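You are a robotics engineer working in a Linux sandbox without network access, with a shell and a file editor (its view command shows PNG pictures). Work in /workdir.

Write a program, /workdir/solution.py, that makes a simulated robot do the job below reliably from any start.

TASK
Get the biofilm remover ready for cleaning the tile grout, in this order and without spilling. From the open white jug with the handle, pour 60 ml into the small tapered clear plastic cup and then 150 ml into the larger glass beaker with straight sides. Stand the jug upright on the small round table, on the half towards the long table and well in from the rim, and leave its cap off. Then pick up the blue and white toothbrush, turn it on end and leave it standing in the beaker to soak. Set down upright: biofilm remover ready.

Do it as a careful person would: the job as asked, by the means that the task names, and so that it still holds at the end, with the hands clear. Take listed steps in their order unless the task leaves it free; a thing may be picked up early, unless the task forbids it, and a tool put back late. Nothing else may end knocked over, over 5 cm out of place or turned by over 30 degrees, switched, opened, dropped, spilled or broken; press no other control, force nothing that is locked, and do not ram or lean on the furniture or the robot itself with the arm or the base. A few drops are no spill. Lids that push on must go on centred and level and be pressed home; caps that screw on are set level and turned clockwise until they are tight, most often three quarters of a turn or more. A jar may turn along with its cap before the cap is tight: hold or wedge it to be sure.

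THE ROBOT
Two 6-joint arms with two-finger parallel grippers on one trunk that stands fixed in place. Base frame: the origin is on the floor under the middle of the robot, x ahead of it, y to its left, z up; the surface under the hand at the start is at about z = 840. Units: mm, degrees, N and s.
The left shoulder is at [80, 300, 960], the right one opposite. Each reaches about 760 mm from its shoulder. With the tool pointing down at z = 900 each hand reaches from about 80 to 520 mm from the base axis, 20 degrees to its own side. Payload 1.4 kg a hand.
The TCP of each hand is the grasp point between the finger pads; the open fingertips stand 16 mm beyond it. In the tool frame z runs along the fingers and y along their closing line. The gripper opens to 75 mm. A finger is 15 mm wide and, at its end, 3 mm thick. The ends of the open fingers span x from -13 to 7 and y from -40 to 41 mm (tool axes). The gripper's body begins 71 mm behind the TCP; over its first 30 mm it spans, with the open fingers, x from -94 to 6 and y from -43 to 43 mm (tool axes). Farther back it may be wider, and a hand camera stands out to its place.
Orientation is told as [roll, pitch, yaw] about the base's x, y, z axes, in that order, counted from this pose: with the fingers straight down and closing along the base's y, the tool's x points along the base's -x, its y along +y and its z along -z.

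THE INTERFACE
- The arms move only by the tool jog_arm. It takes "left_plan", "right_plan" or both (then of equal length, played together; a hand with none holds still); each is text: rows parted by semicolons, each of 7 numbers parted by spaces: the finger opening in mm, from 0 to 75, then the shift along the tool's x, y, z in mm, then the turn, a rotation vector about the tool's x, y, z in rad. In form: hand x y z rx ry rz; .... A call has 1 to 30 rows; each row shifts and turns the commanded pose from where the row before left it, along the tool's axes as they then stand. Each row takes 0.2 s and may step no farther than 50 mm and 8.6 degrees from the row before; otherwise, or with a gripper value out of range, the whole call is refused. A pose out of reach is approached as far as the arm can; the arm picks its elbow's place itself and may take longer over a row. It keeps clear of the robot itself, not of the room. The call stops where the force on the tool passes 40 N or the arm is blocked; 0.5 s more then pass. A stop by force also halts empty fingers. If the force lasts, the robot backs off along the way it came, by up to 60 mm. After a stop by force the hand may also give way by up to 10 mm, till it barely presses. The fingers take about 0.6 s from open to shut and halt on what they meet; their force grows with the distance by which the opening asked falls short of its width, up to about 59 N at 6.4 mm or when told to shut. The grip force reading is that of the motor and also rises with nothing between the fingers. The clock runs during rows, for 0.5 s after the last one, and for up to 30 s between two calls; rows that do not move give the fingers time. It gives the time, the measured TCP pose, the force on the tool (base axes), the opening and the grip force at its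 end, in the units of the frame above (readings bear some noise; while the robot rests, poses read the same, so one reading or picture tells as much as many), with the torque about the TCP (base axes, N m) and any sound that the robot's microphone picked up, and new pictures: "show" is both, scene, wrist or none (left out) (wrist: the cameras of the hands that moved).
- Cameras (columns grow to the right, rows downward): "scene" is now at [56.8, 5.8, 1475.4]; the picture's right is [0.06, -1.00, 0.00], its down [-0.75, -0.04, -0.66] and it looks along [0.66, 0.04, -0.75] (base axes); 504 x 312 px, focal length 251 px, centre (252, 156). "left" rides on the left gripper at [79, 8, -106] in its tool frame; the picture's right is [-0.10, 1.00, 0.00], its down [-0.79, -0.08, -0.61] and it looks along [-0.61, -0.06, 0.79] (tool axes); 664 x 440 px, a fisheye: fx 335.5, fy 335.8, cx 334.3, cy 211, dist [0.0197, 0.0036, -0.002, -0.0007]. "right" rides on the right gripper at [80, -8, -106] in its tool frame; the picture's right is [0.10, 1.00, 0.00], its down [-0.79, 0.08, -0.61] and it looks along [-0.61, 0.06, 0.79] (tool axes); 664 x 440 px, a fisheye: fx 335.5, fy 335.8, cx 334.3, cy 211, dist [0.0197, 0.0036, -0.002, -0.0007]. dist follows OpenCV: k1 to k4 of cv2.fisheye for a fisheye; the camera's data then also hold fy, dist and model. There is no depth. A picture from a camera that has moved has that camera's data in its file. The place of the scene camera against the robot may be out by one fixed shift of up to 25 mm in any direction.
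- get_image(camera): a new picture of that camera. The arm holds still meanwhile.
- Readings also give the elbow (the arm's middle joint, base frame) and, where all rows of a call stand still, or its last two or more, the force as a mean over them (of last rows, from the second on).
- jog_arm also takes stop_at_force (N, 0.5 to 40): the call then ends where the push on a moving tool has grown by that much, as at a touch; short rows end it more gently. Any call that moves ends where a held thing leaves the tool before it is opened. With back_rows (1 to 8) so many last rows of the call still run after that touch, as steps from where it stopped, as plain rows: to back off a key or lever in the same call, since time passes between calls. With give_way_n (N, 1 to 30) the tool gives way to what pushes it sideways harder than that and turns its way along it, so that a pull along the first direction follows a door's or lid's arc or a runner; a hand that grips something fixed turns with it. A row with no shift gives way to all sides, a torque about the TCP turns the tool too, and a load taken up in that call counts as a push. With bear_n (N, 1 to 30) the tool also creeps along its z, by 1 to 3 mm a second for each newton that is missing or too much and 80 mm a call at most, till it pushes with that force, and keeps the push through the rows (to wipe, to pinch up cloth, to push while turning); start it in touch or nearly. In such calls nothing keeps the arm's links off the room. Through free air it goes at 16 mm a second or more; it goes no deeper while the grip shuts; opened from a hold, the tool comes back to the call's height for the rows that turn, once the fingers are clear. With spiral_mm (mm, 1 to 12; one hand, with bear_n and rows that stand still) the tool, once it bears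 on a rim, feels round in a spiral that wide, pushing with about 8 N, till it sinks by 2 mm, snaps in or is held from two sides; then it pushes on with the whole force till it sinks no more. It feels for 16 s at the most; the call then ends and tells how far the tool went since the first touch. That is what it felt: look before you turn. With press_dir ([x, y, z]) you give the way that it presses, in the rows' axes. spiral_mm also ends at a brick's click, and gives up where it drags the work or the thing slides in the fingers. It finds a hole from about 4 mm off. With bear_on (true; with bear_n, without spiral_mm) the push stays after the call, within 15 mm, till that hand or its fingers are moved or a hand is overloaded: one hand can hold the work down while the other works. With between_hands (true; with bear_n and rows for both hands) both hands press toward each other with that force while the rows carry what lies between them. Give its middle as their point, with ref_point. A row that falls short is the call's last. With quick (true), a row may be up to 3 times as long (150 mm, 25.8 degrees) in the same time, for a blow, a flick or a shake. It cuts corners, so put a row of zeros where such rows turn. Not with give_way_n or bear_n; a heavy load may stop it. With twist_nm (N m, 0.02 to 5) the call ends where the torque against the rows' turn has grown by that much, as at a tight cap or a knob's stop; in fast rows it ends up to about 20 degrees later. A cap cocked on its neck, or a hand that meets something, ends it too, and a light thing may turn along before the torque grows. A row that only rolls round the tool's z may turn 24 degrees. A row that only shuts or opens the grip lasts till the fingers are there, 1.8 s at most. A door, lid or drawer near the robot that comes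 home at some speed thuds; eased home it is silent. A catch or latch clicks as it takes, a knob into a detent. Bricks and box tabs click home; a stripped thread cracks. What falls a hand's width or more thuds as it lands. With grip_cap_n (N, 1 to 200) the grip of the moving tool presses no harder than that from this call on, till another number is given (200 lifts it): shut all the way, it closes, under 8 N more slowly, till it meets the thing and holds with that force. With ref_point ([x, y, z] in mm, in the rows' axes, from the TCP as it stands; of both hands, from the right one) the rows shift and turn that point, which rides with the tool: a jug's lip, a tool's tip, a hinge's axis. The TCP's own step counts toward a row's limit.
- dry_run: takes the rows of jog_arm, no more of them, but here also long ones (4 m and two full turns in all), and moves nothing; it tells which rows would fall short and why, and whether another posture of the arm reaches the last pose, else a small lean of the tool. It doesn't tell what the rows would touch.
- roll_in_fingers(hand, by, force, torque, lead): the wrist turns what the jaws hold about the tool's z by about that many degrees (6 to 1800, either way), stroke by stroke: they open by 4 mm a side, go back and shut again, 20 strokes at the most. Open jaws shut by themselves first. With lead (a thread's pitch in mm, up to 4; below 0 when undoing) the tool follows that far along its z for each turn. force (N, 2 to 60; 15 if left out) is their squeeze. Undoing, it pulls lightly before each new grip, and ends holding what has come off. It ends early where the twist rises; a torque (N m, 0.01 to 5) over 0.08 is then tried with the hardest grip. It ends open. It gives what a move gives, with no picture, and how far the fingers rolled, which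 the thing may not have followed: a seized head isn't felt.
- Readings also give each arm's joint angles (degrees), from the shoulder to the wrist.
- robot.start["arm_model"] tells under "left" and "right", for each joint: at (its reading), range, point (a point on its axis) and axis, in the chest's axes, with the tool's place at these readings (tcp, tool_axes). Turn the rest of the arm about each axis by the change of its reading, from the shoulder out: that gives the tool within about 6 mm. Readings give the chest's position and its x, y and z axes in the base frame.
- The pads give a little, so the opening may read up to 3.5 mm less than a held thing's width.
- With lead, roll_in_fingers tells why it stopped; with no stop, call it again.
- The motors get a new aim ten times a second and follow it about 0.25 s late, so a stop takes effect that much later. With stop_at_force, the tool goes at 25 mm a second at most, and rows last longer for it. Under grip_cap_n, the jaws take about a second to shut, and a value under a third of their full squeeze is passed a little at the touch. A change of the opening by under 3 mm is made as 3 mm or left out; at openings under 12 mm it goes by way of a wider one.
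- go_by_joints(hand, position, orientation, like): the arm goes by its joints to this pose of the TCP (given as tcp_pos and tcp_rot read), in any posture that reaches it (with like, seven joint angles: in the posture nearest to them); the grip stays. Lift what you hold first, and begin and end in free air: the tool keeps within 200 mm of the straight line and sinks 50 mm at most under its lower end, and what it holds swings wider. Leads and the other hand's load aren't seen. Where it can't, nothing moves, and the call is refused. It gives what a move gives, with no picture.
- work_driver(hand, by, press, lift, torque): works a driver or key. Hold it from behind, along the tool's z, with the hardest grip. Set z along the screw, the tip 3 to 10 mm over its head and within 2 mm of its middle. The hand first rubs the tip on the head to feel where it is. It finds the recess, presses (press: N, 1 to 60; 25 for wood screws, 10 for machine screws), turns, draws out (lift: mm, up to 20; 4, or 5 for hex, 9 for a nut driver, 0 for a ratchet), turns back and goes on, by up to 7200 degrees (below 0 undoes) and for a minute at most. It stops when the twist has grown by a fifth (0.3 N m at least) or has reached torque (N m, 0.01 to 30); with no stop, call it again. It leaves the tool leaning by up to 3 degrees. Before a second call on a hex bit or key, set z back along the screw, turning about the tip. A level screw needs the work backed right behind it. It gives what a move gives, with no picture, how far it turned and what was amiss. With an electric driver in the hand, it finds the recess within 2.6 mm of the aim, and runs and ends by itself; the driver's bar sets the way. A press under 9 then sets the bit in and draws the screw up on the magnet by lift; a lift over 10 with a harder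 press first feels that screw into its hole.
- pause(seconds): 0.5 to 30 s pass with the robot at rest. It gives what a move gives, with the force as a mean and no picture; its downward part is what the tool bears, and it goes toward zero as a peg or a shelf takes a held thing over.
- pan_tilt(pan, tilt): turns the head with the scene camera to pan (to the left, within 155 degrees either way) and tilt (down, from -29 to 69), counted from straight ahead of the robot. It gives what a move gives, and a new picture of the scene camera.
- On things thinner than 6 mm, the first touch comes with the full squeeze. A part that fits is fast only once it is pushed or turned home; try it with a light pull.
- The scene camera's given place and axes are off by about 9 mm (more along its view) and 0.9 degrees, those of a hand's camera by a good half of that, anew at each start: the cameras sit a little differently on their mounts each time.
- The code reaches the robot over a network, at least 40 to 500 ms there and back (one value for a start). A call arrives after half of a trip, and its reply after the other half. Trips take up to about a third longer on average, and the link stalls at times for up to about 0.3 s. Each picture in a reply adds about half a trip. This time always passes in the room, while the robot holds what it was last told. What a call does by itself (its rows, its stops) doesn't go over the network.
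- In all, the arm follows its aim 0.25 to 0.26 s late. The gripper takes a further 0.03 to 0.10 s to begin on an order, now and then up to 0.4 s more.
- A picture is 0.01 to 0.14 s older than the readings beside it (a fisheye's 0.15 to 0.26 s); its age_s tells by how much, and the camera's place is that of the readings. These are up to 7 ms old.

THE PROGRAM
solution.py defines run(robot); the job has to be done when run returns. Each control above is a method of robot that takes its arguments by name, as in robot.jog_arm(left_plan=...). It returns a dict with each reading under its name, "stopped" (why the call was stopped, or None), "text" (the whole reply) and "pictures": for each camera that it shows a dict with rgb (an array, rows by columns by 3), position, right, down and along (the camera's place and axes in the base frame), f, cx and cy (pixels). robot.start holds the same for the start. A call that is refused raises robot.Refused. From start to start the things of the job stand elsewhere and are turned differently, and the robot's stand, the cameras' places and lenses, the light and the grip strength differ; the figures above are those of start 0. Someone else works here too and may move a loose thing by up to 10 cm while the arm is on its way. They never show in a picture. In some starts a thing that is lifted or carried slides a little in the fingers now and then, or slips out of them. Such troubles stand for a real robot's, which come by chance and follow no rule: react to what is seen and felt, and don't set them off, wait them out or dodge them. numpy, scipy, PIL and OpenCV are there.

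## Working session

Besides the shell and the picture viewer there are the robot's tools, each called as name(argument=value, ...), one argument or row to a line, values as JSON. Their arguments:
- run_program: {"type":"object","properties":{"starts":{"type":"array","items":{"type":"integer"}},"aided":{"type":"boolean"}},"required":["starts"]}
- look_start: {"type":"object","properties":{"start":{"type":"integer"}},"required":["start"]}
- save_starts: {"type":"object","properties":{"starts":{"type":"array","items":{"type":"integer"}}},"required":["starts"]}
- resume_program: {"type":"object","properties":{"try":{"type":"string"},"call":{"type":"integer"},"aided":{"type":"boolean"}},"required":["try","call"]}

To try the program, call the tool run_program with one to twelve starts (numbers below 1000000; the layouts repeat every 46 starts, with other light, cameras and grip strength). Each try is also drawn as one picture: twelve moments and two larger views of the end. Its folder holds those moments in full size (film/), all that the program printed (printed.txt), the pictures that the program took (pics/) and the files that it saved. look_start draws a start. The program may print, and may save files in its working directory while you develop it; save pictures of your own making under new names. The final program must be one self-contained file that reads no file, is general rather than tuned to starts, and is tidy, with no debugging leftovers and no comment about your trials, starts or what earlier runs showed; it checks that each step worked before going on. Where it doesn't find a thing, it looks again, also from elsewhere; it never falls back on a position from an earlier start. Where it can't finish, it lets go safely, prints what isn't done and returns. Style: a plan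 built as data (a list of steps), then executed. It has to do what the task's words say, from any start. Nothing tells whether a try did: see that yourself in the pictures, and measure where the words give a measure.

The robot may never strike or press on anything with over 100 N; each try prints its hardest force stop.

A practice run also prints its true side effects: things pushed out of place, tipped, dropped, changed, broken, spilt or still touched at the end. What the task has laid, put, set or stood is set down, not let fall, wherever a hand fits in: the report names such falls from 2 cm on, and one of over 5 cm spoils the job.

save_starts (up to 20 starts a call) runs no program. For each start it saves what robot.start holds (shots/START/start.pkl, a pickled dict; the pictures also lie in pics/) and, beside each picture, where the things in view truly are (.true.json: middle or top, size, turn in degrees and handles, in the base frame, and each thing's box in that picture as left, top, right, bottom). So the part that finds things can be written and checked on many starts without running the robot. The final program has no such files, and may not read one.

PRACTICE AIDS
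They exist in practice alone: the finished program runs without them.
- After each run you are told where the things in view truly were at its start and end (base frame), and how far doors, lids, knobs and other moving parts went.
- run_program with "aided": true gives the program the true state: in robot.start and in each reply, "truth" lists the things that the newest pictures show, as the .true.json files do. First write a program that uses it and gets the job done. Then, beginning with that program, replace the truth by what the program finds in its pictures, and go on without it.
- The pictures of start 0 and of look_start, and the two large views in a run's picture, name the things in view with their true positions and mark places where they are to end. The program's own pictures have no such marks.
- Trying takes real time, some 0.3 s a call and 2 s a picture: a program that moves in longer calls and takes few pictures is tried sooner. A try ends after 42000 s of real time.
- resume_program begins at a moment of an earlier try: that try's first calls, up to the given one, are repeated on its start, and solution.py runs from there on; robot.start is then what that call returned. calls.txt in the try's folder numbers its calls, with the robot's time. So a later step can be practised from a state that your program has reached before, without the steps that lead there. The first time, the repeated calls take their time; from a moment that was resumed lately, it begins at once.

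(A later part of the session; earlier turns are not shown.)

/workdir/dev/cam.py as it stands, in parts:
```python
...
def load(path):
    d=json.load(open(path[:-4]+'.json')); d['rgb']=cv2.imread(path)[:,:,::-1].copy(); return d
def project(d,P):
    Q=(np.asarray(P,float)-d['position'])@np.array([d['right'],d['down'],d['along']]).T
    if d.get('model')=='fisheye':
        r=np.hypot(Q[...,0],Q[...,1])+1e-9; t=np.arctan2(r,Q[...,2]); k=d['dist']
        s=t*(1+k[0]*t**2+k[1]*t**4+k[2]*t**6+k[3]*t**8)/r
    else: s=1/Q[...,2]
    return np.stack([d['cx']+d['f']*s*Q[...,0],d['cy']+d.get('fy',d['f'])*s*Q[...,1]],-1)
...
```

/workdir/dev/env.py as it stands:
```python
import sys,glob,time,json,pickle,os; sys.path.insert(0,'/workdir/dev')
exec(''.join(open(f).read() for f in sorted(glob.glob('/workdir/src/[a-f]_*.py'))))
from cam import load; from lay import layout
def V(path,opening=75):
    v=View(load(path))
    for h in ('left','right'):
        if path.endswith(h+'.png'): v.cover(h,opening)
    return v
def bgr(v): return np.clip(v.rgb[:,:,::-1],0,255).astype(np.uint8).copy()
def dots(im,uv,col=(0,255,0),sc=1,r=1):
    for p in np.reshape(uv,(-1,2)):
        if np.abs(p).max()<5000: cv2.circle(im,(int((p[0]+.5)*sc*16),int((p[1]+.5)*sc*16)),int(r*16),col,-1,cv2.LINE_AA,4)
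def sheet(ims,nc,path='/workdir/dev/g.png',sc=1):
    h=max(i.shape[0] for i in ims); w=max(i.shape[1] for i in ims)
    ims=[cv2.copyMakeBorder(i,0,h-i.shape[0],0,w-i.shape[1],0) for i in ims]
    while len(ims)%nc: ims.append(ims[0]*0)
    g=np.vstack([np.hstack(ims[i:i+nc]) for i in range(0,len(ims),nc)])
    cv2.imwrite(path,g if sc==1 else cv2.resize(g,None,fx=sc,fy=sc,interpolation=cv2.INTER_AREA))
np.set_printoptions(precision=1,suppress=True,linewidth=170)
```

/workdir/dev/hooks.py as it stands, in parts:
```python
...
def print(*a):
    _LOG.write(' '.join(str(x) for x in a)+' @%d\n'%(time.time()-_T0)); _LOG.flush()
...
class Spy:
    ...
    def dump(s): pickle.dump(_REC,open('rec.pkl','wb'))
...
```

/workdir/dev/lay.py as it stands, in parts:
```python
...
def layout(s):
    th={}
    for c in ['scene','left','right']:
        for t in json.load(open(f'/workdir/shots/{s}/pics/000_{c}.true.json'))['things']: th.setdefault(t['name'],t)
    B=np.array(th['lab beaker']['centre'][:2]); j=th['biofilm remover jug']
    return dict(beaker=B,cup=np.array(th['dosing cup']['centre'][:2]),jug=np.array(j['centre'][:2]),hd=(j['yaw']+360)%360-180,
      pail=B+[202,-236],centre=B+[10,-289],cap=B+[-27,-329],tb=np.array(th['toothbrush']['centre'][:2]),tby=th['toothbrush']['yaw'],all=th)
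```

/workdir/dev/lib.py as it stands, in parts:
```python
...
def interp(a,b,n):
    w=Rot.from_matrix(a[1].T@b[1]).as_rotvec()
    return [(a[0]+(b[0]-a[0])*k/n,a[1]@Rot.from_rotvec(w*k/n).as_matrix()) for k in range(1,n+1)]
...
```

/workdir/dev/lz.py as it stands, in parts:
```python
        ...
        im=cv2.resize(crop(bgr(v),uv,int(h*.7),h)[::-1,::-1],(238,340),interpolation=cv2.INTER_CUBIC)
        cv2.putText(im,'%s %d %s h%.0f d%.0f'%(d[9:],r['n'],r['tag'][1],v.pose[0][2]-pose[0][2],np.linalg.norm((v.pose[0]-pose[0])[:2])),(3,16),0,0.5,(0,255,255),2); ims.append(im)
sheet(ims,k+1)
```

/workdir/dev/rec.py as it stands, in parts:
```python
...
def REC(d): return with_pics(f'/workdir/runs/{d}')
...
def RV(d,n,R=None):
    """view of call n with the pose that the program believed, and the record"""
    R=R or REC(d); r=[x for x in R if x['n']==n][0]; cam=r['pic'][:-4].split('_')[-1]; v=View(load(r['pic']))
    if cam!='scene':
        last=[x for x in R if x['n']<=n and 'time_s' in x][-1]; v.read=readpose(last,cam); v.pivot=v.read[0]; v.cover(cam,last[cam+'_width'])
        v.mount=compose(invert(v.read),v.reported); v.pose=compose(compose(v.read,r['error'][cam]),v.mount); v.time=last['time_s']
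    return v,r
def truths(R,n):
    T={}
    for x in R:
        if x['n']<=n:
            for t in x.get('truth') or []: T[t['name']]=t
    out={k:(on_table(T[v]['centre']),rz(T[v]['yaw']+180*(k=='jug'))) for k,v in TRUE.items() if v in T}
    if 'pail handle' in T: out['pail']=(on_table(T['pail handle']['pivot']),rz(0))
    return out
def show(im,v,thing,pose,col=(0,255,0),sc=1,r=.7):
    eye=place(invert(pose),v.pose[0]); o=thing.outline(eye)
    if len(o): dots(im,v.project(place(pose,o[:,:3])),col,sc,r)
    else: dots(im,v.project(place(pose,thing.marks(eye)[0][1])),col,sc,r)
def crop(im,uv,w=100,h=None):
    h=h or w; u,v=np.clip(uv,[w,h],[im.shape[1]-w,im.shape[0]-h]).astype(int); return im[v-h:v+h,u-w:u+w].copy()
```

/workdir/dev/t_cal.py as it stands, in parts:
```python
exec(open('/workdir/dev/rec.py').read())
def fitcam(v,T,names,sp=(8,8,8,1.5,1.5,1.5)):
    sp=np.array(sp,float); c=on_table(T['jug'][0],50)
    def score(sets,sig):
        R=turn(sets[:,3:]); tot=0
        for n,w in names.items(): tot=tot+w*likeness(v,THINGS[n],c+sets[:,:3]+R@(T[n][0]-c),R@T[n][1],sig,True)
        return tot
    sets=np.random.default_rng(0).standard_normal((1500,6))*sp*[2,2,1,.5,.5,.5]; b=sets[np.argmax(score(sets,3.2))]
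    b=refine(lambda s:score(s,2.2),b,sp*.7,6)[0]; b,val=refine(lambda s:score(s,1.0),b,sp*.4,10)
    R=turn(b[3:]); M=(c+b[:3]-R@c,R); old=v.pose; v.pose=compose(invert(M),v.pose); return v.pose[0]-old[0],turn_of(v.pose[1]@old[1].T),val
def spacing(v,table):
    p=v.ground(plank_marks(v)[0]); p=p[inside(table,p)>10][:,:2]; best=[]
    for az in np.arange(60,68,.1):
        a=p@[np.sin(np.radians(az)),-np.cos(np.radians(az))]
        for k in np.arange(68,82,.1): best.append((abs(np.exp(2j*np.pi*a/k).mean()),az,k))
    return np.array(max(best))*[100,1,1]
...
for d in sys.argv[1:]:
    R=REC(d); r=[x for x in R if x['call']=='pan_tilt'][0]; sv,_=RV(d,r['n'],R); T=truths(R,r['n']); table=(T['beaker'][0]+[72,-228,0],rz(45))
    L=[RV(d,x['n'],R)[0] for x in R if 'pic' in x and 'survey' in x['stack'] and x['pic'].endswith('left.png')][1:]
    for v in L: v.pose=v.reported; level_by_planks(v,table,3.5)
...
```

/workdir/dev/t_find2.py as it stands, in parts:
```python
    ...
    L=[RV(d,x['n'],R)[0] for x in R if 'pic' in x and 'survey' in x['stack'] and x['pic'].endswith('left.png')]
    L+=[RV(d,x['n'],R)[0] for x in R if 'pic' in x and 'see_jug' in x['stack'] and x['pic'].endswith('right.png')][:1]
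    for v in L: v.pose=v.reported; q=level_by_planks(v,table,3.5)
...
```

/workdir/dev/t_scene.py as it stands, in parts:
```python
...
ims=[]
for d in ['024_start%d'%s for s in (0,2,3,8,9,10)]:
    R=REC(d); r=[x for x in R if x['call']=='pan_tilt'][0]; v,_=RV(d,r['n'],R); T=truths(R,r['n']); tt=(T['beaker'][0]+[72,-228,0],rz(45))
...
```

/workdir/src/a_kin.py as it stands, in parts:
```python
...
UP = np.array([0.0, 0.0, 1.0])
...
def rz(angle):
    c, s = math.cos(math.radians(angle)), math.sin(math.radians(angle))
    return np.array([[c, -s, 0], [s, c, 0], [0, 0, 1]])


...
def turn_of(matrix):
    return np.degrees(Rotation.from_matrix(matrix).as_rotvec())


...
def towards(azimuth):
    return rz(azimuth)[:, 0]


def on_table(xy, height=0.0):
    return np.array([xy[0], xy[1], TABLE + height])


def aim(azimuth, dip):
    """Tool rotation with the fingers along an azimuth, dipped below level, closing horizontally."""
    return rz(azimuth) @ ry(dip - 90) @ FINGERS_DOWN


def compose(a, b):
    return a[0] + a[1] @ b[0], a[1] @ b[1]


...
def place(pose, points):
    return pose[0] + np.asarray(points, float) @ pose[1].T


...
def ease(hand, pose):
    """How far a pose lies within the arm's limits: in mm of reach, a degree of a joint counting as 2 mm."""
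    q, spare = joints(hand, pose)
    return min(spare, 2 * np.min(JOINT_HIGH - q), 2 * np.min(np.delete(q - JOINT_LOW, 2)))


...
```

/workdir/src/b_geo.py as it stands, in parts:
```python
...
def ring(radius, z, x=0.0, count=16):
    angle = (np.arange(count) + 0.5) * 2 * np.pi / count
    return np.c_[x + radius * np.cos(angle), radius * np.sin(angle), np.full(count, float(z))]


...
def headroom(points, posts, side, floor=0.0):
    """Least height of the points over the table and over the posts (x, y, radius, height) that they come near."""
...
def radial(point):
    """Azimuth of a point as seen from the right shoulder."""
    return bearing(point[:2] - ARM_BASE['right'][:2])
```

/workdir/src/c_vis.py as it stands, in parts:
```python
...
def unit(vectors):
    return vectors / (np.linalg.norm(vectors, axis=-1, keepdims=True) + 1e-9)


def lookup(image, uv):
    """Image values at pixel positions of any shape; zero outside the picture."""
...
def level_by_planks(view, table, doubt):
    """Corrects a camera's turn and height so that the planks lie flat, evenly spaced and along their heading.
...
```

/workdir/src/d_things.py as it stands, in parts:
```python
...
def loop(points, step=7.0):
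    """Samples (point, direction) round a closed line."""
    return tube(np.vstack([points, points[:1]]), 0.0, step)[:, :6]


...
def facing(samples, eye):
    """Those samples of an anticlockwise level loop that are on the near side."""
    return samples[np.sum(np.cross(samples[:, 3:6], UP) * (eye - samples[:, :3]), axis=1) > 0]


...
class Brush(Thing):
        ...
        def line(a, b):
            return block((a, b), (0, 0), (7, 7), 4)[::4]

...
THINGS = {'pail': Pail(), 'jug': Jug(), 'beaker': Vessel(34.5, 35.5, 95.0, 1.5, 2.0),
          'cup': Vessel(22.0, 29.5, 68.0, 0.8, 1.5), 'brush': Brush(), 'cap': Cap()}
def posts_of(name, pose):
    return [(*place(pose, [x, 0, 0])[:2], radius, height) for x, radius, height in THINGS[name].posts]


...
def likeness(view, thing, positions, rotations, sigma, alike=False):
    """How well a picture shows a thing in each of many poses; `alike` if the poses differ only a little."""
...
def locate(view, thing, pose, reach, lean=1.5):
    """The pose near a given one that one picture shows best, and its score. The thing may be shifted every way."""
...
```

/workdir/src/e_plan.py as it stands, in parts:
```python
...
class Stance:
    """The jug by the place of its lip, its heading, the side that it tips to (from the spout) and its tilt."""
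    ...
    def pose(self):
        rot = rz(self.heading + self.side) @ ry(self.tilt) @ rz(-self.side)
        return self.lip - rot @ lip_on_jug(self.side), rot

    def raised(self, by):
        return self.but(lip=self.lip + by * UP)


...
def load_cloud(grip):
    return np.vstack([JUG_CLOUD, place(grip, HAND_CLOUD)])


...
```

```bash
cd /workdir; python3 - <<'E'
exec(open('/workdir/dev/rec.py').read())
ims=[]
for d,name,ns in (('024_start8','beaker',(118,138,141,145,147,151,157,163)),('024_start8','cup',(68,75,76,78,82,86,87,91)),('024_start10','cup',(55,72,73,75,79,83,84,88))):
    R=REC(d); v,r=RV(d,ns[0],R); pose,sc=locate(v,THINGS[name],r['places'][name],30)
    for n in ns:
        v,r=RV(d,n,R); uv=v.project(pose[0]+THINGS[name].height*.7*UP); h=int(THINGS[name].height*1.15*335/np.linalg.norm(pose[0]-v.pose[0]))
        im=cv2.resize(crop(bgr(v),uv,int(h*.62),h)[::-1,::-1],(238,384),interpolation=cv2.INTER_CUBIC)
        cv2.putText(im,'%s %d %s h%.0f d%.0f'%(d[9:],r['n'],r['tag'][1],v.pose[0][2]-pose[0][2],np.linalg.norm((v.pose[0]-pose[0])[:2])),(3,16),0,0.5,(0,255,255),2); ims.append(im)
sheet(ims,8)
E
```

```text
(no output)
```

View /workdir/dev/g.png

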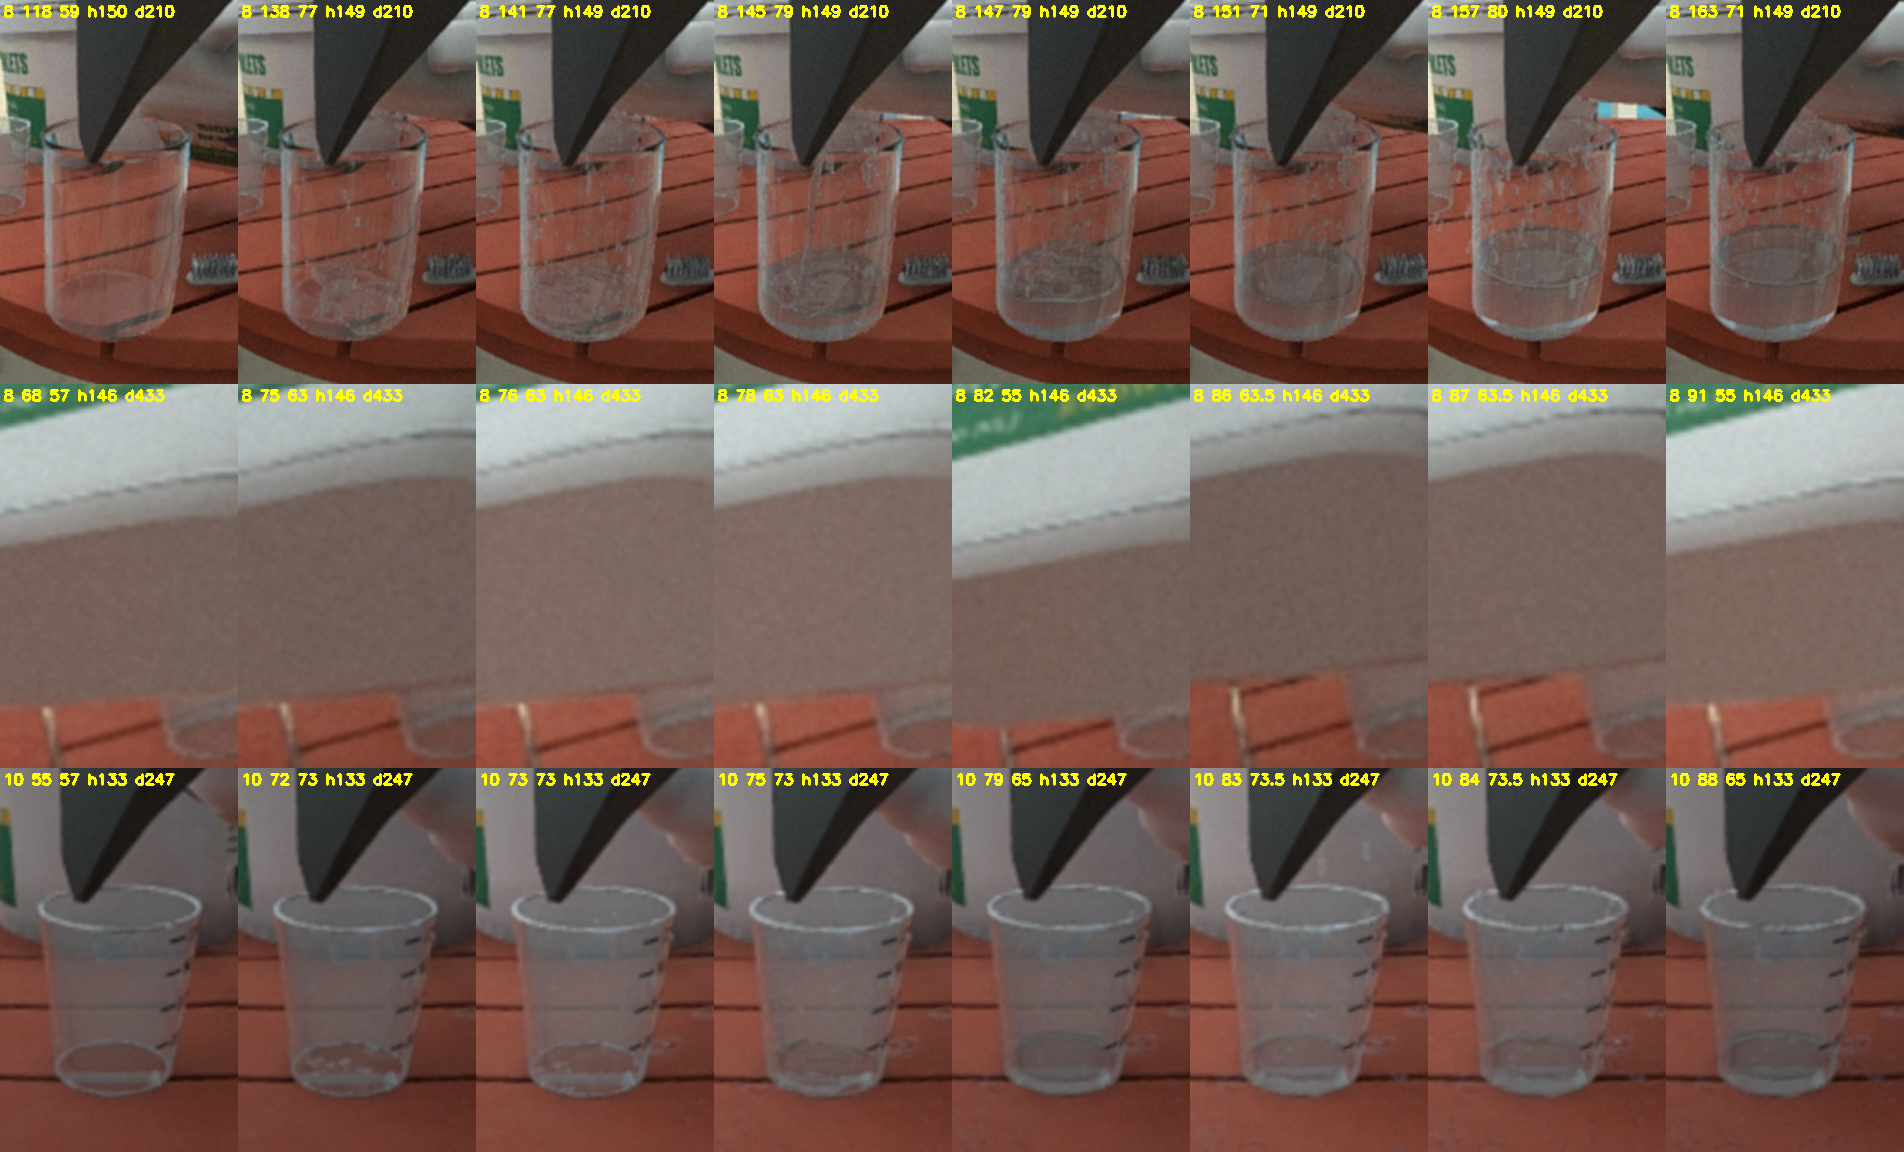

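```bash
cd /workdir
cat > dev/t_cal2.py <<'E'
exec(open('/workdir/dev/rec.py').read())
src=open('/workdir/dev/t_cal.py').read(); exec(src[src.index('def fitcam'):src.index('ims=[]')])
PLANK=72.0
out=[]
for s in (0,1,2,3,5,8,9,10,12,13,14,15):
    d='024_start%d'%s; R=REC(d); r=[x for x in R if x['call']=='pan_tilt'][0]; T=truths(R,r['n']); table=(T['beaker'][0]+[72,-228,0],rz(45))
    L=[RV(d,x['n'],R)[0] for x in R if 'pic' in x and 'survey' in x['stack'] and x['pic'].endswith('left.png')]
    L+=[RV(d,x['n'],R)[0] for x in R if 'pic' in x and 'see_jug' in x['stack'] and x['pic'].endswith('right.png')][:1]
    for k,v in enumerate(L):
        v.pose=v.reported; q=level_by_planks(v,table,3.5)
        b=fitcam(v,T,dict(jug=1,brush=.7,beaker=1,cup=1,cap=.2),(6,6,4,.6,.6,.6))
        print(s,k,'%.2f'%q,b[0],b[1],'%.2f'%b[2],spacing(v,table),'cam-rep',v.pose[0]-v.reported[0],turn_of(v.pose[1]@v.reported[1].T)); v.fields={}; out.append((s,k,v,T,b[2]))
pickle.dump(out,open('/tmp/calviews.pkl','wb'))
E
time python3 dev/t_cal2.py
```

```text
0 0 0.85 [-8.6  3.1 -1.7] [ 0.1 -0.6 -0.1] 2.43 [65.3 63.7 73.3] cam-rep [-13.1   0.6  -1. ] [-0.2 -1.7  2. ]
0 1 0.97 [-8.3 -7.7 -1.5] [ 0.2 -0.4  0.1] 2.23 [83.  63.7 71.6] cam-rep [-10.2  -8.7  -4.7] [-1.1 -2.1  0.9]
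0 2 0.95 [-16.  -11.    3.3] [-0.5 -0.6 -1.2] 2.13 [99.7 63.3 74.9] cam-rep [-12.1 -14.9   5.8] [ 0.3 -2.8  1.4]
1 0 0.80 [-8.   8.3 -4.1] [-0.3 -0.9 -0.3] 2.45 [49.7 63.8 74.3] cam-rep [-6.2  7.2 -0.5] [ 2.4  2.  -0.5]
1 1 0.87 [-5.1  3.7 -4.5] [-0.  -0.8 -0.2] 2.26 [65.7 63.4 70.5] cam-rep [-3.5  3.2 -6.3] [ 3.6  1.3 -0.8]
1 2 0.91 [-0.2 -2.4 -3.2] [ 0.4 -0.6 -0.1] 2.69 [79.7 62.9 72.8] cam-rep [ 0.6 -0.6 -0.7] [-1.1  0.7 -0.6]
2 0 0.97 [  5.5 -11.9  -0.7] [0.3 0.  0.1] 2.17 [60.4 63.7 71.1] cam-rep [  2.8 -13.   -2.2] [-0.  -3.3  0.9]
2 1 0.97 [  4.5 -11.2  -1.9] [-0.  -0.4  0.6] 1.85 [86.5 64.3 72.5] cam-rep [  3.1 -11.9  -5.5] [-0.8 -3.5  1.1]
2 2 0.99 [-7.9  3.4 -0. ] [-0.5 -0.7 -1.4] 2.33 [99.6 62.8 74.6] cam-rep [-8.9  4.4 -2.2] [-0.5 -0.1 -2.1]
3 0 0.88 [-3.6 -1.9 -2.4] [ 0.1 -0.6 -0. ] 2.64 [74.6 63.3 72.3] cam-rep [-4.8 -2.6  0. ] [ 0.  -1.5  0.4]
3 1 0.89 [ -7.3 -11.3  -4. ] [ 0.8 -1.3  1.9] 2.46 [96.4 63.7 70.4] cam-rep [-6.4 -9.4 -2.5] [ 0.6 -2.   0.9]
3 2 0.98 [-14.4  -4.5   2.3] [-0.2 -0.3 -0.7] 2.37 [99.2 63.1 73.7] cam-rep [-19.4   0.6   0.6] [ 3.9  4.2 -5.1]
5 0 0.85 [-3.5  4.9 -1.9] [-0.  -0.6 -0.3] 2.59 [65.7 63.9 73.8] cam-rep [-5.   2.8 -2.8] [1.2 1.2 0.9]
5 1 0.96 [-5.3 -3.6  0.3] [ 1.  -0.4  1.1] 2.54 [91.1 63.2 71.2] cam-rep [-5.3 -5.3 -3.4] [2.2 0.8 1.7]
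5 2 0.98 [-9.2 -9.2 -2.6] [ 0.1 -0.9  0.1] 2.39 [98.9 63.2 74.3] cam-rep [ -7.8 -11.6  -2.7] [-3.1 -3.3  2.1]
8 0 0.90 [ 4.8 -8.3 -3. ] [-0.1 -0.4 -0.8] 2.90 [71.4 63.1 72. ] cam-rep [ 6.8 -6.  -4.4] [-1.4 -2.6 -2.3]
8 1 0.97 [  4.  -10.7  -1.7] [ 0.2 -0.4  0.1] 2.39 [94.3 63.4 72. ] cam-rep [ 6.7 -4.8 -5.7] [-1.3 -1.2 -2.6]
8 2 1.00 [ 10.6 -18.3  -0.6] [ 1.1 -0.1  0.6] 1.70 [93.9 63.2 70.3] cam-rep [ 12.8 -17.5  -9.6] [-3.8  4.9  1.4]
9 0 0.81 [-8.3 -0.5 -2. ] [-0.  -0.4  0.1] 2.40 [66.3 64.1 72.4] cam-rep [-9.4 -1.7 -1.4] [ 0.7 -0.3  0.8]
9 1 0.97 [-3.8 -3.  -0.7] [-0.2 -0.1 -0.2] 2.15 [91.3 64.2 72.9] cam-rep [-3.6 -2.5 -5. ] [-0.2 -0.4 -0.4]
9 2 1.00 [-1.1 10.9  1.3] [-0.9 -0.6 -0.6] 2.06 [85.3 64.5 73.9] cam-rep [-1. 10. -4.] [ 0.2 -1.8 -0.3]
10 0 0.96 [ 0.6 -9.2  3.3] [ 0.3 -0.7  0.7] 2.37 [69.1 64.5 75.3] cam-rep [ 1.1 -8.1  8.6] [ 0.2 -3.4 -0.2]
10 1 0.98 [11.4 -7.6 -1.6] [ 0.2 -0.5 -0.8] 1.73 [69.3 62.7 72. ] cam-rep [10.9 -4.8 -2.6] [-0.2 -2.9 -2.1]
10 2 1.00 [ 0.7  0.9 -6. ] [ 0.1 -1.2 -0.3] 2.56 [93.4 62.6 74.7] cam-rep [ 1.  -1.  -5.7] [-4.   0.1  1.4]
12 0 0.89 [-3.1 13.1  2.8] [ 0.5  0.4 -0.8] 2.44 [61.5 63.1 71.1] cam-rep [-6.6 11.8  3.2] [-1.3 -0.8  0.8]
12 1 0.99 [-9.7  6.8 -3. ] [-0.1 -0.5 -0.7] 2.39 [85.8 63.2 73. ] cam-rep [-11.3   6.7  -4.6] [-2.6 -1.5  0.2]
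12 2 1.00 [-2.3  0.9 -2.8] [ 0.1 -0.5 -0.1] 2.38 [99.4 63.3 73. ] cam-rep [-4.1  3.4 -2.4] [-1.3 -1.6 -1.1]
13 0 0.85 [-2.6 -4.5  3. ] [ 1.1 -0.1  0.5] 2.55 [55.1 63.3 70.3] cam-rep [-0.8 -2.7  5.4] [ 1.9 -1.6 -0.9]
13 1 0.93 [-0.9 -2.4 -2.4] [ 0.2 -0.5  0. ] 2.51 [77.8 63.6 72.2] cam-rep [ 0.7  0.7 -2.5] [ 1.3 -1.4 -1.6]
13 2 0.97 [-4.7 -8.6 -9.7] [-0.1 -1.8  0.3] 2.10 [89.8 63.1 75.9] cam-rep [-3.4 -4.9 -9. ] [-3.  -0.  -0.7]
14 0 0.95 [-10.3  -2.1   0.3] [ 0. -0. -0.] 2.39 [68.3 63.9 72. ] cam-rep [-17.6  -8.5   1.1] [-2.1  0.2  4.5]
14 1 0.96 [-14.9 -10.6  -0.1] [ 0.4 -0.3  1.3] 2.37 [93.1 64.2 71.4] cam-rep [-19.3 -17.4  -0.6] [-2.6 -0.4  5. ]
14 2 1.00 [-4.9  1.4 -2.3] [-0.3 -1.2 -0.9] 2.53 [98.7 62.2 74.5] cam-rep [-5.2  2.6 -3.5] [ 0.9  1.6 -2. ]
15 0 0.87 [ 6.2  1.3 -5.2] [-0.6 -0.1 -0.9] 2.54 [71.4 63.8 71.8] cam-rep [ 3.1 -4.  -5.7] [2.5 1.6 1.5]
15 1 0.88 [8.8 5.7 0.5] [-0.4  0.4 -1.1] 2.31 [92.7 64.6 71. ] cam-rep [ 7.4  2.6 -6.3] [2.  1.5 0.3]
15 2 0.97 [-7.2  7.9 -7.5] [ 0.8 -1.6 -0.9] 2.19 [99.3 61.4 73.6] cam-rep [-2.8  4.4 -6.9] [-0.3 -2.4  1.8]
real	0m49.268s
user	0m46.730s
sys	0m1.289s
```

```bash
cd /workdir; cat > dev/t_cal3.py <<'E'
exec(open('/workdir/dev/rec.py').read())
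VS=[x for x in pickle.load(open('/tmp/calviews.pkl','rb')) if x[4]>2.2]
# mean silhouette pictures: sample each view on the upright plane through the thing's axis
def plane(v,pose,x0,w,z0,z1,step):
    c=place(pose,[x0,0,0]); aside=unit(np.cross(UP,v.pose[0]-c)); a,z=np.meshgrid(np.arange(-w,w,step),np.arange(z1,z0,-step))
    return lookup(v.rgb,v.project(c+a[...,None]*aside+z[...,None]*UP))[...,::-1].clip(0,255).astype(np.uint8).copy()
class Rng(Thing):
    def __init__(s,r,z,x=0): s.l=loop(ring(r,z,x,48),5)
    def outline(s,eye): return facing(s.l,eye)
rs=np.arange(84,116,1.); zs=np.r_[np.arange(-4,8,1.),np.arange(130,196,1.)]
M=np.zeros((len(zs),len(rs)))
for s,k,v,T,_ in VS[:16]:
    v.fields={}
    for i,z in enumerate(zs):
        for j,r in enumerate(rs): M[i,j]+=likeness(v,Rng(r,z),T['pail'][0][None],np.eye(3)[None],1.0,True)[0]/16
for i,z in enumerate(zs):
    if M[i].max()>=M[max(0,i-1):i+2].max(): print(z,rs[M[i].argmax()],'%.2f'%M[i].max())
ims=[]
for s,k,v,T,_ in [x for x in VS if x[1]==2][:4]:
    im=plane(v,T['pail'],0,130,-40,220,.5)
    for z in range(0,201,20): cv2.line(im,(0,int((220-z)*2)),(14,int((220-z)*2)),(0,255,255),1)
    for r in (-110,-100,-90,90,100,110): cv2.line(im,(260+2*r,0),(260+2*r,520),(0,255,0),1)
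    ims.append(im)
for s,k,v,T,_ in [x for x in VS if x[1]==0][:4]:
    im=cv2.resize(bgr(v),None,fx=2,fy=2,interpolation=cv2.INTER_CUBIC); show(im,v,THINGS['jug'],T['jug'],sc=2,r=1); ims.append(crop(im,v.project(T['jug'][0]+100*UP)*2,260)[::-1,::-1].copy())
sheet(ims,4,sc=.95)
E
time python3 dev/t_cal3.py
```

```text
4.0 93.0 0.32
138.0 99.0 0.32
155.0 84.0 0.36
164.0 84.0 0.32
166.0 106.0 0.33
192.0 84.0 0.39
real	2m9.334s
user	2m7.493s
sys	0m0.588s
```

View /workdir/dev/g.png

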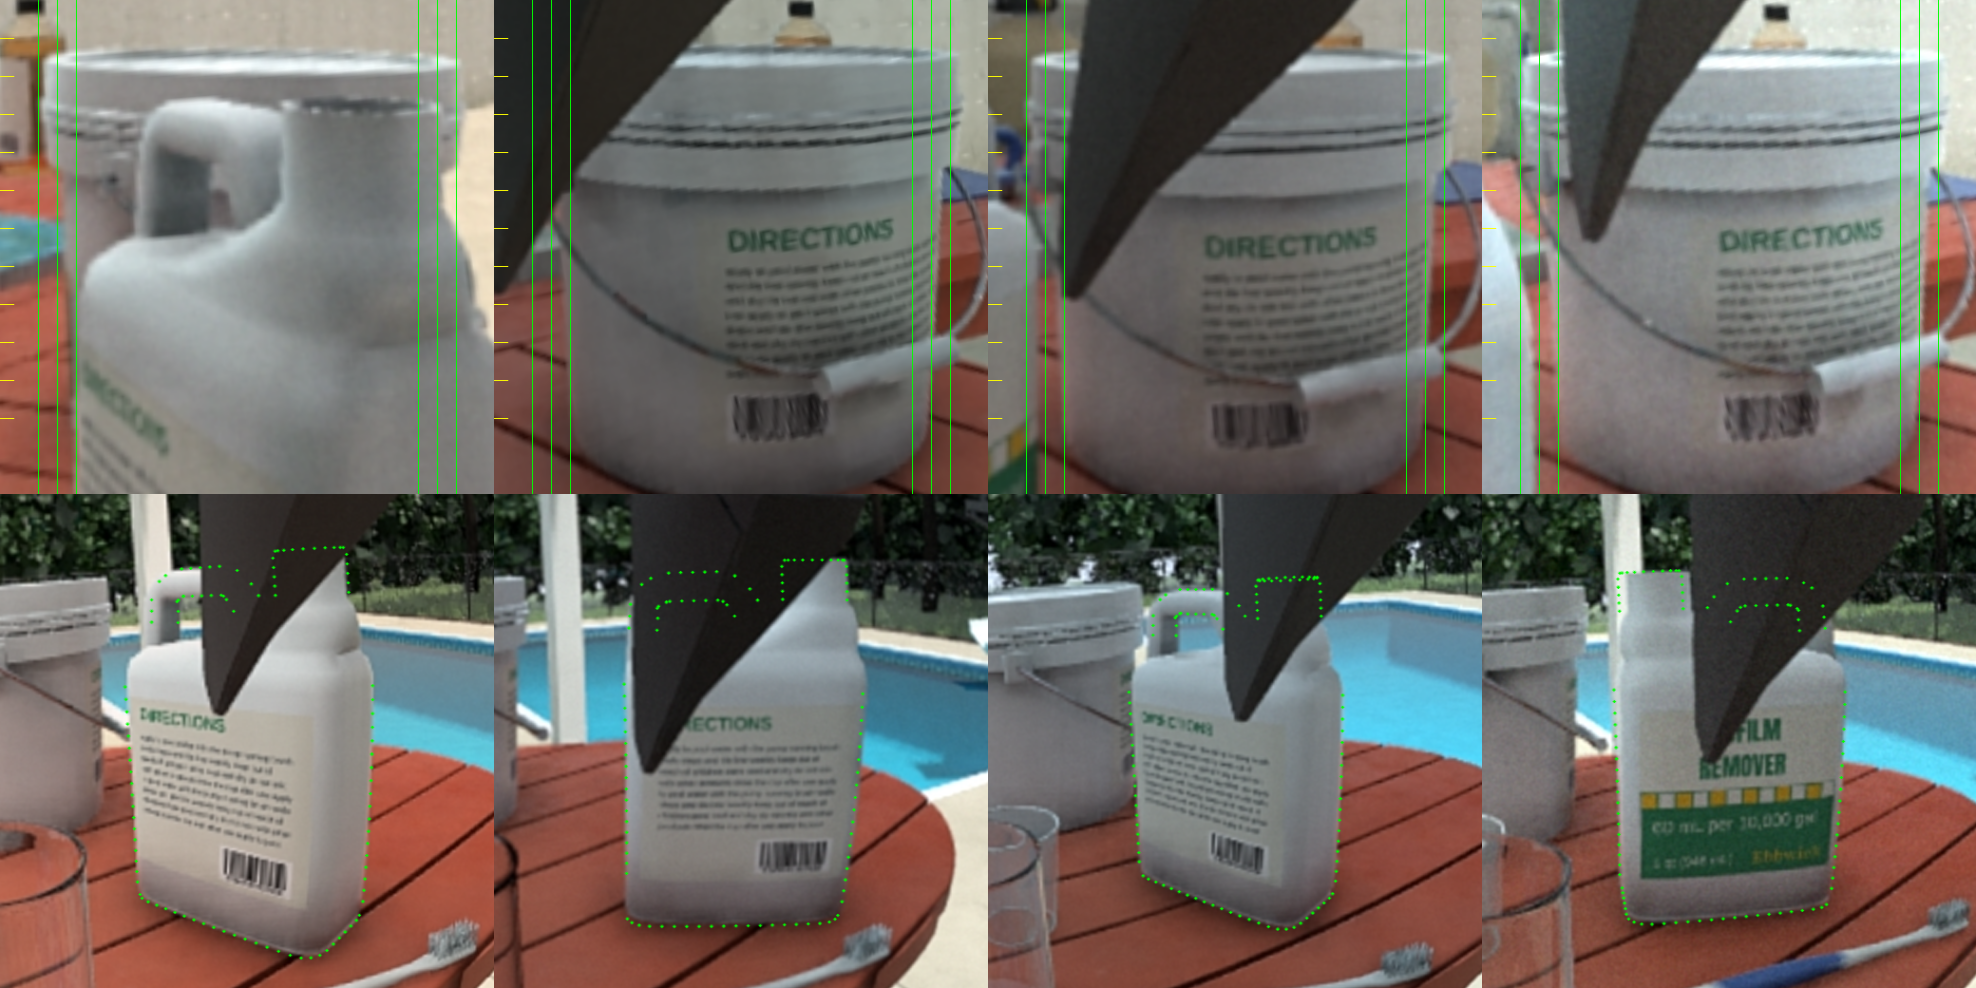

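```bash
cd /workdir; python3 - <<'E'
exec(open('/workdir/dev/env.py').read())
for s in (0,1,2,3):
    L=layout(s)
    for k,t in L['all'].items():
        if 'pail' in k: print(s,k,{a:b for a,b in t.items() if a not in('box','name')},'rel',np.array(t['centre'][:2])-L['pail'])
A=np.array([np.r_[L['beaker'],L['cup'],L['jug'],L['hd'],L['tb'],L['tby']] for L in map(layout,range(46))])
print(A.min(0),A.max(0))
E
for s in 022_start0 022_start5 024_start9 024_start2 024_start5; do echo $s; grep -n -B3 -A1 'dropped' runs/$s/log.txt | cut -c1-170 | head -8; grep -m3 -A3 'refind jug moved' runs/$s/log.txt | grep 'moved' | cut -c1-60; done; cat runs/024_start9/printed.txt | tail
```

```text
0 pail handle {'centre': [756.0, -271.0, 912.0], 'handles': [[745.0, -282.0, 901.0]], 'moves': 'turns', 'axis': [-0.71, 0.71, 0.0], 'pivot': [823.0, -204.0, 980.0], 'now': -0.0, 'shut_open': [0.0, 251.0]} rel [-67. -67.]
0 tablet pail {'centre': [823.0, -204.0, 930.0], 'size': [221.0, 215.0, 180.0], 'yaw': 135.0, 'tilt': 0, 'foot_top_z': [840.0, 1020.0]} rel [0. 0.]
1 pail handle {'centre': [756.0, -271.0, 912.0], 'handles': [[745.0, -282.0, 901.0]], 'moves': 'turns', 'axis': [-0.71, 0.71, 0.0], 'pivot': [823.0, -204.0, 980.0], 'now': -0.0, 'shut_open': [0.0, 251.0]} rel [-67. -67.]
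1 tablet pail {'centre': [823.0, -204.0, 930.0], 'size': [221.0, 215.0, 180.0], 'yaw': 135.0, 'tilt': 0, 'foot_top_z': [840.0, 1020.0]} rel [0. 0.]
2 pail handle {'centre': [792.0, -307.0, 912.0], 'handles': [[781.0, -318.0, 901.0]], 'moves': 'turns', 'axis': [-0.71, 0.71, 0.0], 'pivot': [859.0, -239.0, 980.0], 'now': -0.0, 'shut_open': [0.0, 251.0]} rel [-66. -67.]
3 pail handle {'centre': [827.0, -271.0, 912.0], 'handles': [[816.0, -282.0, 901.0]], 'moves': 'turns', 'axis': [-0.71, 0.71, 0.0], 'pivot': [894.0, -204.0, 980.0], 'now': -0.0, 'shut_open': [0.0, 251.0]} rel [-67. -67.]
[ 621.  -39.  629. -147.  521. -250. -177.  465. -184. -148.] [692. 102. 785.  26. 695. -55. 172. 589.  21.  59.]
022_start0
## refind jug moved [0. 0. 0.] 0 tilt 0 err [array([ 0.1, -2
## refind jug moved [0. 0. 0.] 0 tilt 0 err [array([ 0.1, -2
## refind jug moved [-3.6  3.6 -6.6] 3 tilt 0 err [array([ 0
022_start5
## refind jug moved [0. 0. 0.] 0 tilt 0 err [array([-0.8,  1
## refind jug moved [0. 0. 0.] 0 tilt 0 err [array([-0.8,  1
024_start9
65- 50 t=68.4 go_by_joints right move/jump/jump [666.6, -89.7, 1058.0] w 61.0 F [-0.1, 1.2, -3.2]  @166
66- 51 t=69.1 go_by_joints right move/jump/jump [665.9, -88.3, 1065.4] w 0.0 F [0.4, -1.0, -1.2] STOPPED stopped (right hand): the held thing left the tool; the commanded
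67-      load err [-10.1   3.8  57.6] [ 0.8  5.5 -3.2] dq [ 1.2 -7.9 -4.  16.   4.6  1.4] borne 1.0 @193
68:## dropped @193
69- 52 t=70.7 pause right _run_code/recover/wait [665.9, -88.2, 1065.4] w 0.0 F [-0.6, -0.5, -0.3]  @197
## refind jug moved [0. 0. 0.] 0 tilt 0 err [array([ 0.1, -0
## refind jug moved [0. 0. 0.] 0 tilt 0 err [array([ 0.1, -0
## refind jug moved [-2.4 -0.  -0.4] -0 tilt 0 err [array([ 
024_start2
57-## grip true-ish [-16.5  -1.  113.4] [-0.6 -0.7 -0. ] @138
58- 47 t=71.2 go_by_joints right _move2/move/jump [603.5, -187.6, 1073.9] w 61.9 F [-1.1, 0.3, 0.4]  @140
59-      load err [34.7  5.2 83. ] [ -0.1 -13.2   1.2] dq [ 0.3 -4.  -3.  -6.1 -0.9 -0.2] borne 1.0 @140
60:## dropped @140
61- 48 t=72.9 pause right _run_code/recover/wait [604.4, -187.5, 1088.4] w 0.0 F [-0.8, -0.1, 0.6]  @143
## refind jug moved [0. 0. 0.] 0 tilt 0 err [array([-0.7, -3
## refind jug moved [0. 0. 0.] 0 tilt 0 err [array([-0.7, -3
## refind jug moved [-1.3 -0.3  2.7] -0 tilt 0 err [array([-
024_start5
31-## grip true-ish [-18.1   0.5 111.8] [-0.3 -0.3  0. ] @65
32- 25 t=39.2 go_by_joints right _move2/move/jump [584.2, -161.0, 1099.7] w 0.0 F [4.0, 0.5, 1.1] STOPPED stopped (right hand): the held thing left the tool; the commande
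33-      load err [ 45.9   9.6 117. ] [  3.  -18.3   0.5] dq [  0.1  -4.6  -2.7 -11.3  -0.4   0.4] borne 1.0 @69
34:## dropped @69
35- 26 t=41.0 pause right _run_code/recover/wait [584.3, -161.1, 1099.4] w 0.0 F [-0.1, 0.0, 1.2]  @71
## refind jug moved [0. 0. 0.] 0 tilt 0 err [array([-0.7,  1
## refind jug moved [0. 0. 0.] 0 tilt 0 err [array([-0.7,  1
## refind jug moved [0. 0. 0.] 0 tilt 0 err [array([-0.7,  1
```

```bash
cd /workdir; cat > dev/plan7.py <<'E'
exec(open('/workdir/dev/env.py').read())
def onset(side): return float(np.interp(abs(side),[0,20,40,60,80,100],[54.2,55.5,59.2,65.3,72.9,79.7]))
a=np.radians(np.linspace(-90,90,41)); u=towards(-135); w=towards(135)
BAIL=np.vstack([np.outer(112*np.sin(a),w)+np.outer(110*np.cos(a),u)+np.outer(980-79*np.cos(a),UP)]+[110*u+np.outer(np.linspace(-45,45,10),w)+901*UP+o for o in (6*u,6*UP,-6*UP)])
def proom(P,c,mode):
    z=P[:,2]-840; d=np.hypot(*(P[:,:2]-c).T)
    if mode==2: return np.min(np.maximum(d-np.interp(z,[0,40,55,180],[91,95,111,111]),z-180))
    r=np.min(np.maximum(d-np.interp(z,[0,128,132,150,180],[90,99,104,108,108]),z-180))
    if mode==1:
        Q=P[d<150]
        if len(Q): r=min(r,cKDTree(BAIL+[*c,0]).query(Q)[0].min())
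    return r
def best(L,grip,cup,sides):
    P={'beaker':(on_table(L['beaker']),rz(0)),'cup':(on_table(cup),rz(0)),'cap':(on_table(L['cap']),rz(0)),'brush':(on_table(L['tb']),rz(L['tby']))}
    low=[p for n,q in P.items() for p in posts_of(n,q)]; cloud=load_cloud(grip); out=[[],[],[]]
    for side in sides:
        for hd in radial(on_table(cup))+np.arange(-56,45,4):
            S=[]
            for t in (onset(side)-6,onset(side)+2,onset(side)+7):
                s=Stance(on_table(cup,68+22),hd,side,t); s=s.raised(max(0,11-headroom(place(s.pose(),cloud),low,7,2.0))); S.append(s)
            sp=min(ease('right',compose(s.pose(),grip)) for s in S)
            if sp<-10: continue
            for m in range(3):
                fr=min(proom(place(s.pose(),cloud),L['pail'],m) for s in S)
                out[m].append((S[1].lip[2]-840+10*max(0,4-sp)+10*max(0,8-fr),side,hd,sp,fr))
    return [min(o,default=(999,0,0,0,0)) for o in out]
for s in range(46):
    L=layout(s); row=[]
    for d,z,dip in ((18,122,0),(36,122,0)): row+=['%3.0f s%3d h%3.0f e%3.0f f%2.0f'%b for b in best(L,(np.array([d-63.5,0,z]),aim(0,dip)),L['cup'],range(50,101,10))]
    if max(float(r[:3]) for r in row[:3])>104 or max(float(r[:3]) for r in row[3:])>115: print('%2d'%s,'gap %.0f'%(np.linalg.norm(L['cup']-L['pail'])-108),' | '.join(row),flush=True)
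E
time python3 dev/plan7.py
```

```text
 6 gap 96 103 s 60 h  7 e 11 f17 | 103 s 60 h  7 e 11 f14 | 108 s 70 h -5 e 15 f 9 | 109 s 70 h -1 e 18 f12 | 112 s 70 h -5 e  6 f 9 | 112 s 70 h -5 e  6 f 9
 8 gap 86 103 s 60 h -3 e  7 f19 | 103 s 60 h -3 e  7 f19 | 123 s 70 h-15 e  3 f11 | 103 s 60 h  1 e 14 f10 | 103 s 60 h  1 e 14 f10 | 138 s 80 h-23 e 13 f 9
 9 gap 101 163 s 80 h -8 e  5 f 4 | 165 s 70 h  4 e  5 f 2 | 223 s 90 h-20 e  0 f 4 | 270 s 70 h  4 e -6 f 1 | 270 s 70 h  4 e -6 f 1 | 311 s 90 h-16 e  3 f-7
19 gap 58  96 s 70 h -8 e 11 f20 | 110 s 70 h -8 e 11 f 7 | 111 s 70 h -8 e 11 f 7 |  96 s 70 h -8 e  6 f20 | 110 s 70 h -8 e  6 f 7 | 111 s 70 h -8 e  6 f 7
26 gap 124 103 s 60 h  9 e  7 f24 | 103 s 60 h  9 e  7 f24 | 106 s 60 h  9 e  7 f 8 | 103 s 60 h 13 e 10 f11 | 103 s 60 h 13 e 10 f11 | 137 s 80 h-11 e 14 f13
27 gap 74  96 s 70 h -2 e 19 f18 | 114 s 70 h -2 e 19 f 6 | 118 s 70 h -6 e  2 f11 |  96 s 70 h  2 e 26 f10 | 122 s 80 h-14 e 10 f10 | 122 s 80 h-14 e 10 f10
30 gap 120 114 s 70 h  0 e 17 f12 | 123 s 60 h  8 e  2 f18 | 146 s 70 h -4 e  1 f10 | 117 s 70 h  0 e  8 f12 | 131 s 60 h 12 e  5 f 5 | 152 s 80 h-12 e  9 f 7
33 gap 83 103 s 60 h  6 e 15 f 8 | 103 s 60 h  6 e 15 f 8 | 136 s 80 h-18 e 14 f 7 | 103 s 60 h  6 e  8 f 8 | 103 s 60 h  6 e  8 f 8 | 139 s 80 h-18 e  7 f 7
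34 gap 125 114 s 70 h  1 e 13 f12 | 134 s 60 h 13 e 11 f 5 | 148 s 80 h-11 e 13 f 7 | 120 s 70 h  1 e  4 f12 | 154 s 80 h-11 e  5 f 6 | 151 s 80 h-11 e  5 f 7
36 gap 129 103 s 60 h 10 e 10 f32 | 103 s 60 h 10 e 10 f29 | 103 s 60 h 10 e 10 f16 | 103 s 60 h 14 e 10 f19 | 103 s 60 h 14 e 10 f19 | 117 s 70 h  2 e 16 f12
39 gap 80 103 s 70 h -7 e 20 f15 | 103 s 60 h  1 e  4 f15 | 128 s 70 h-11 e  2 f 9 | 103 s 60 h  5 e 11 f 9 | 105 s 60 h  5 e 11 f 8 | 136 s 80 h-19 e 11 f 8
real	0m29.985s
user	0m29.897s
sys	0m0.088s
```

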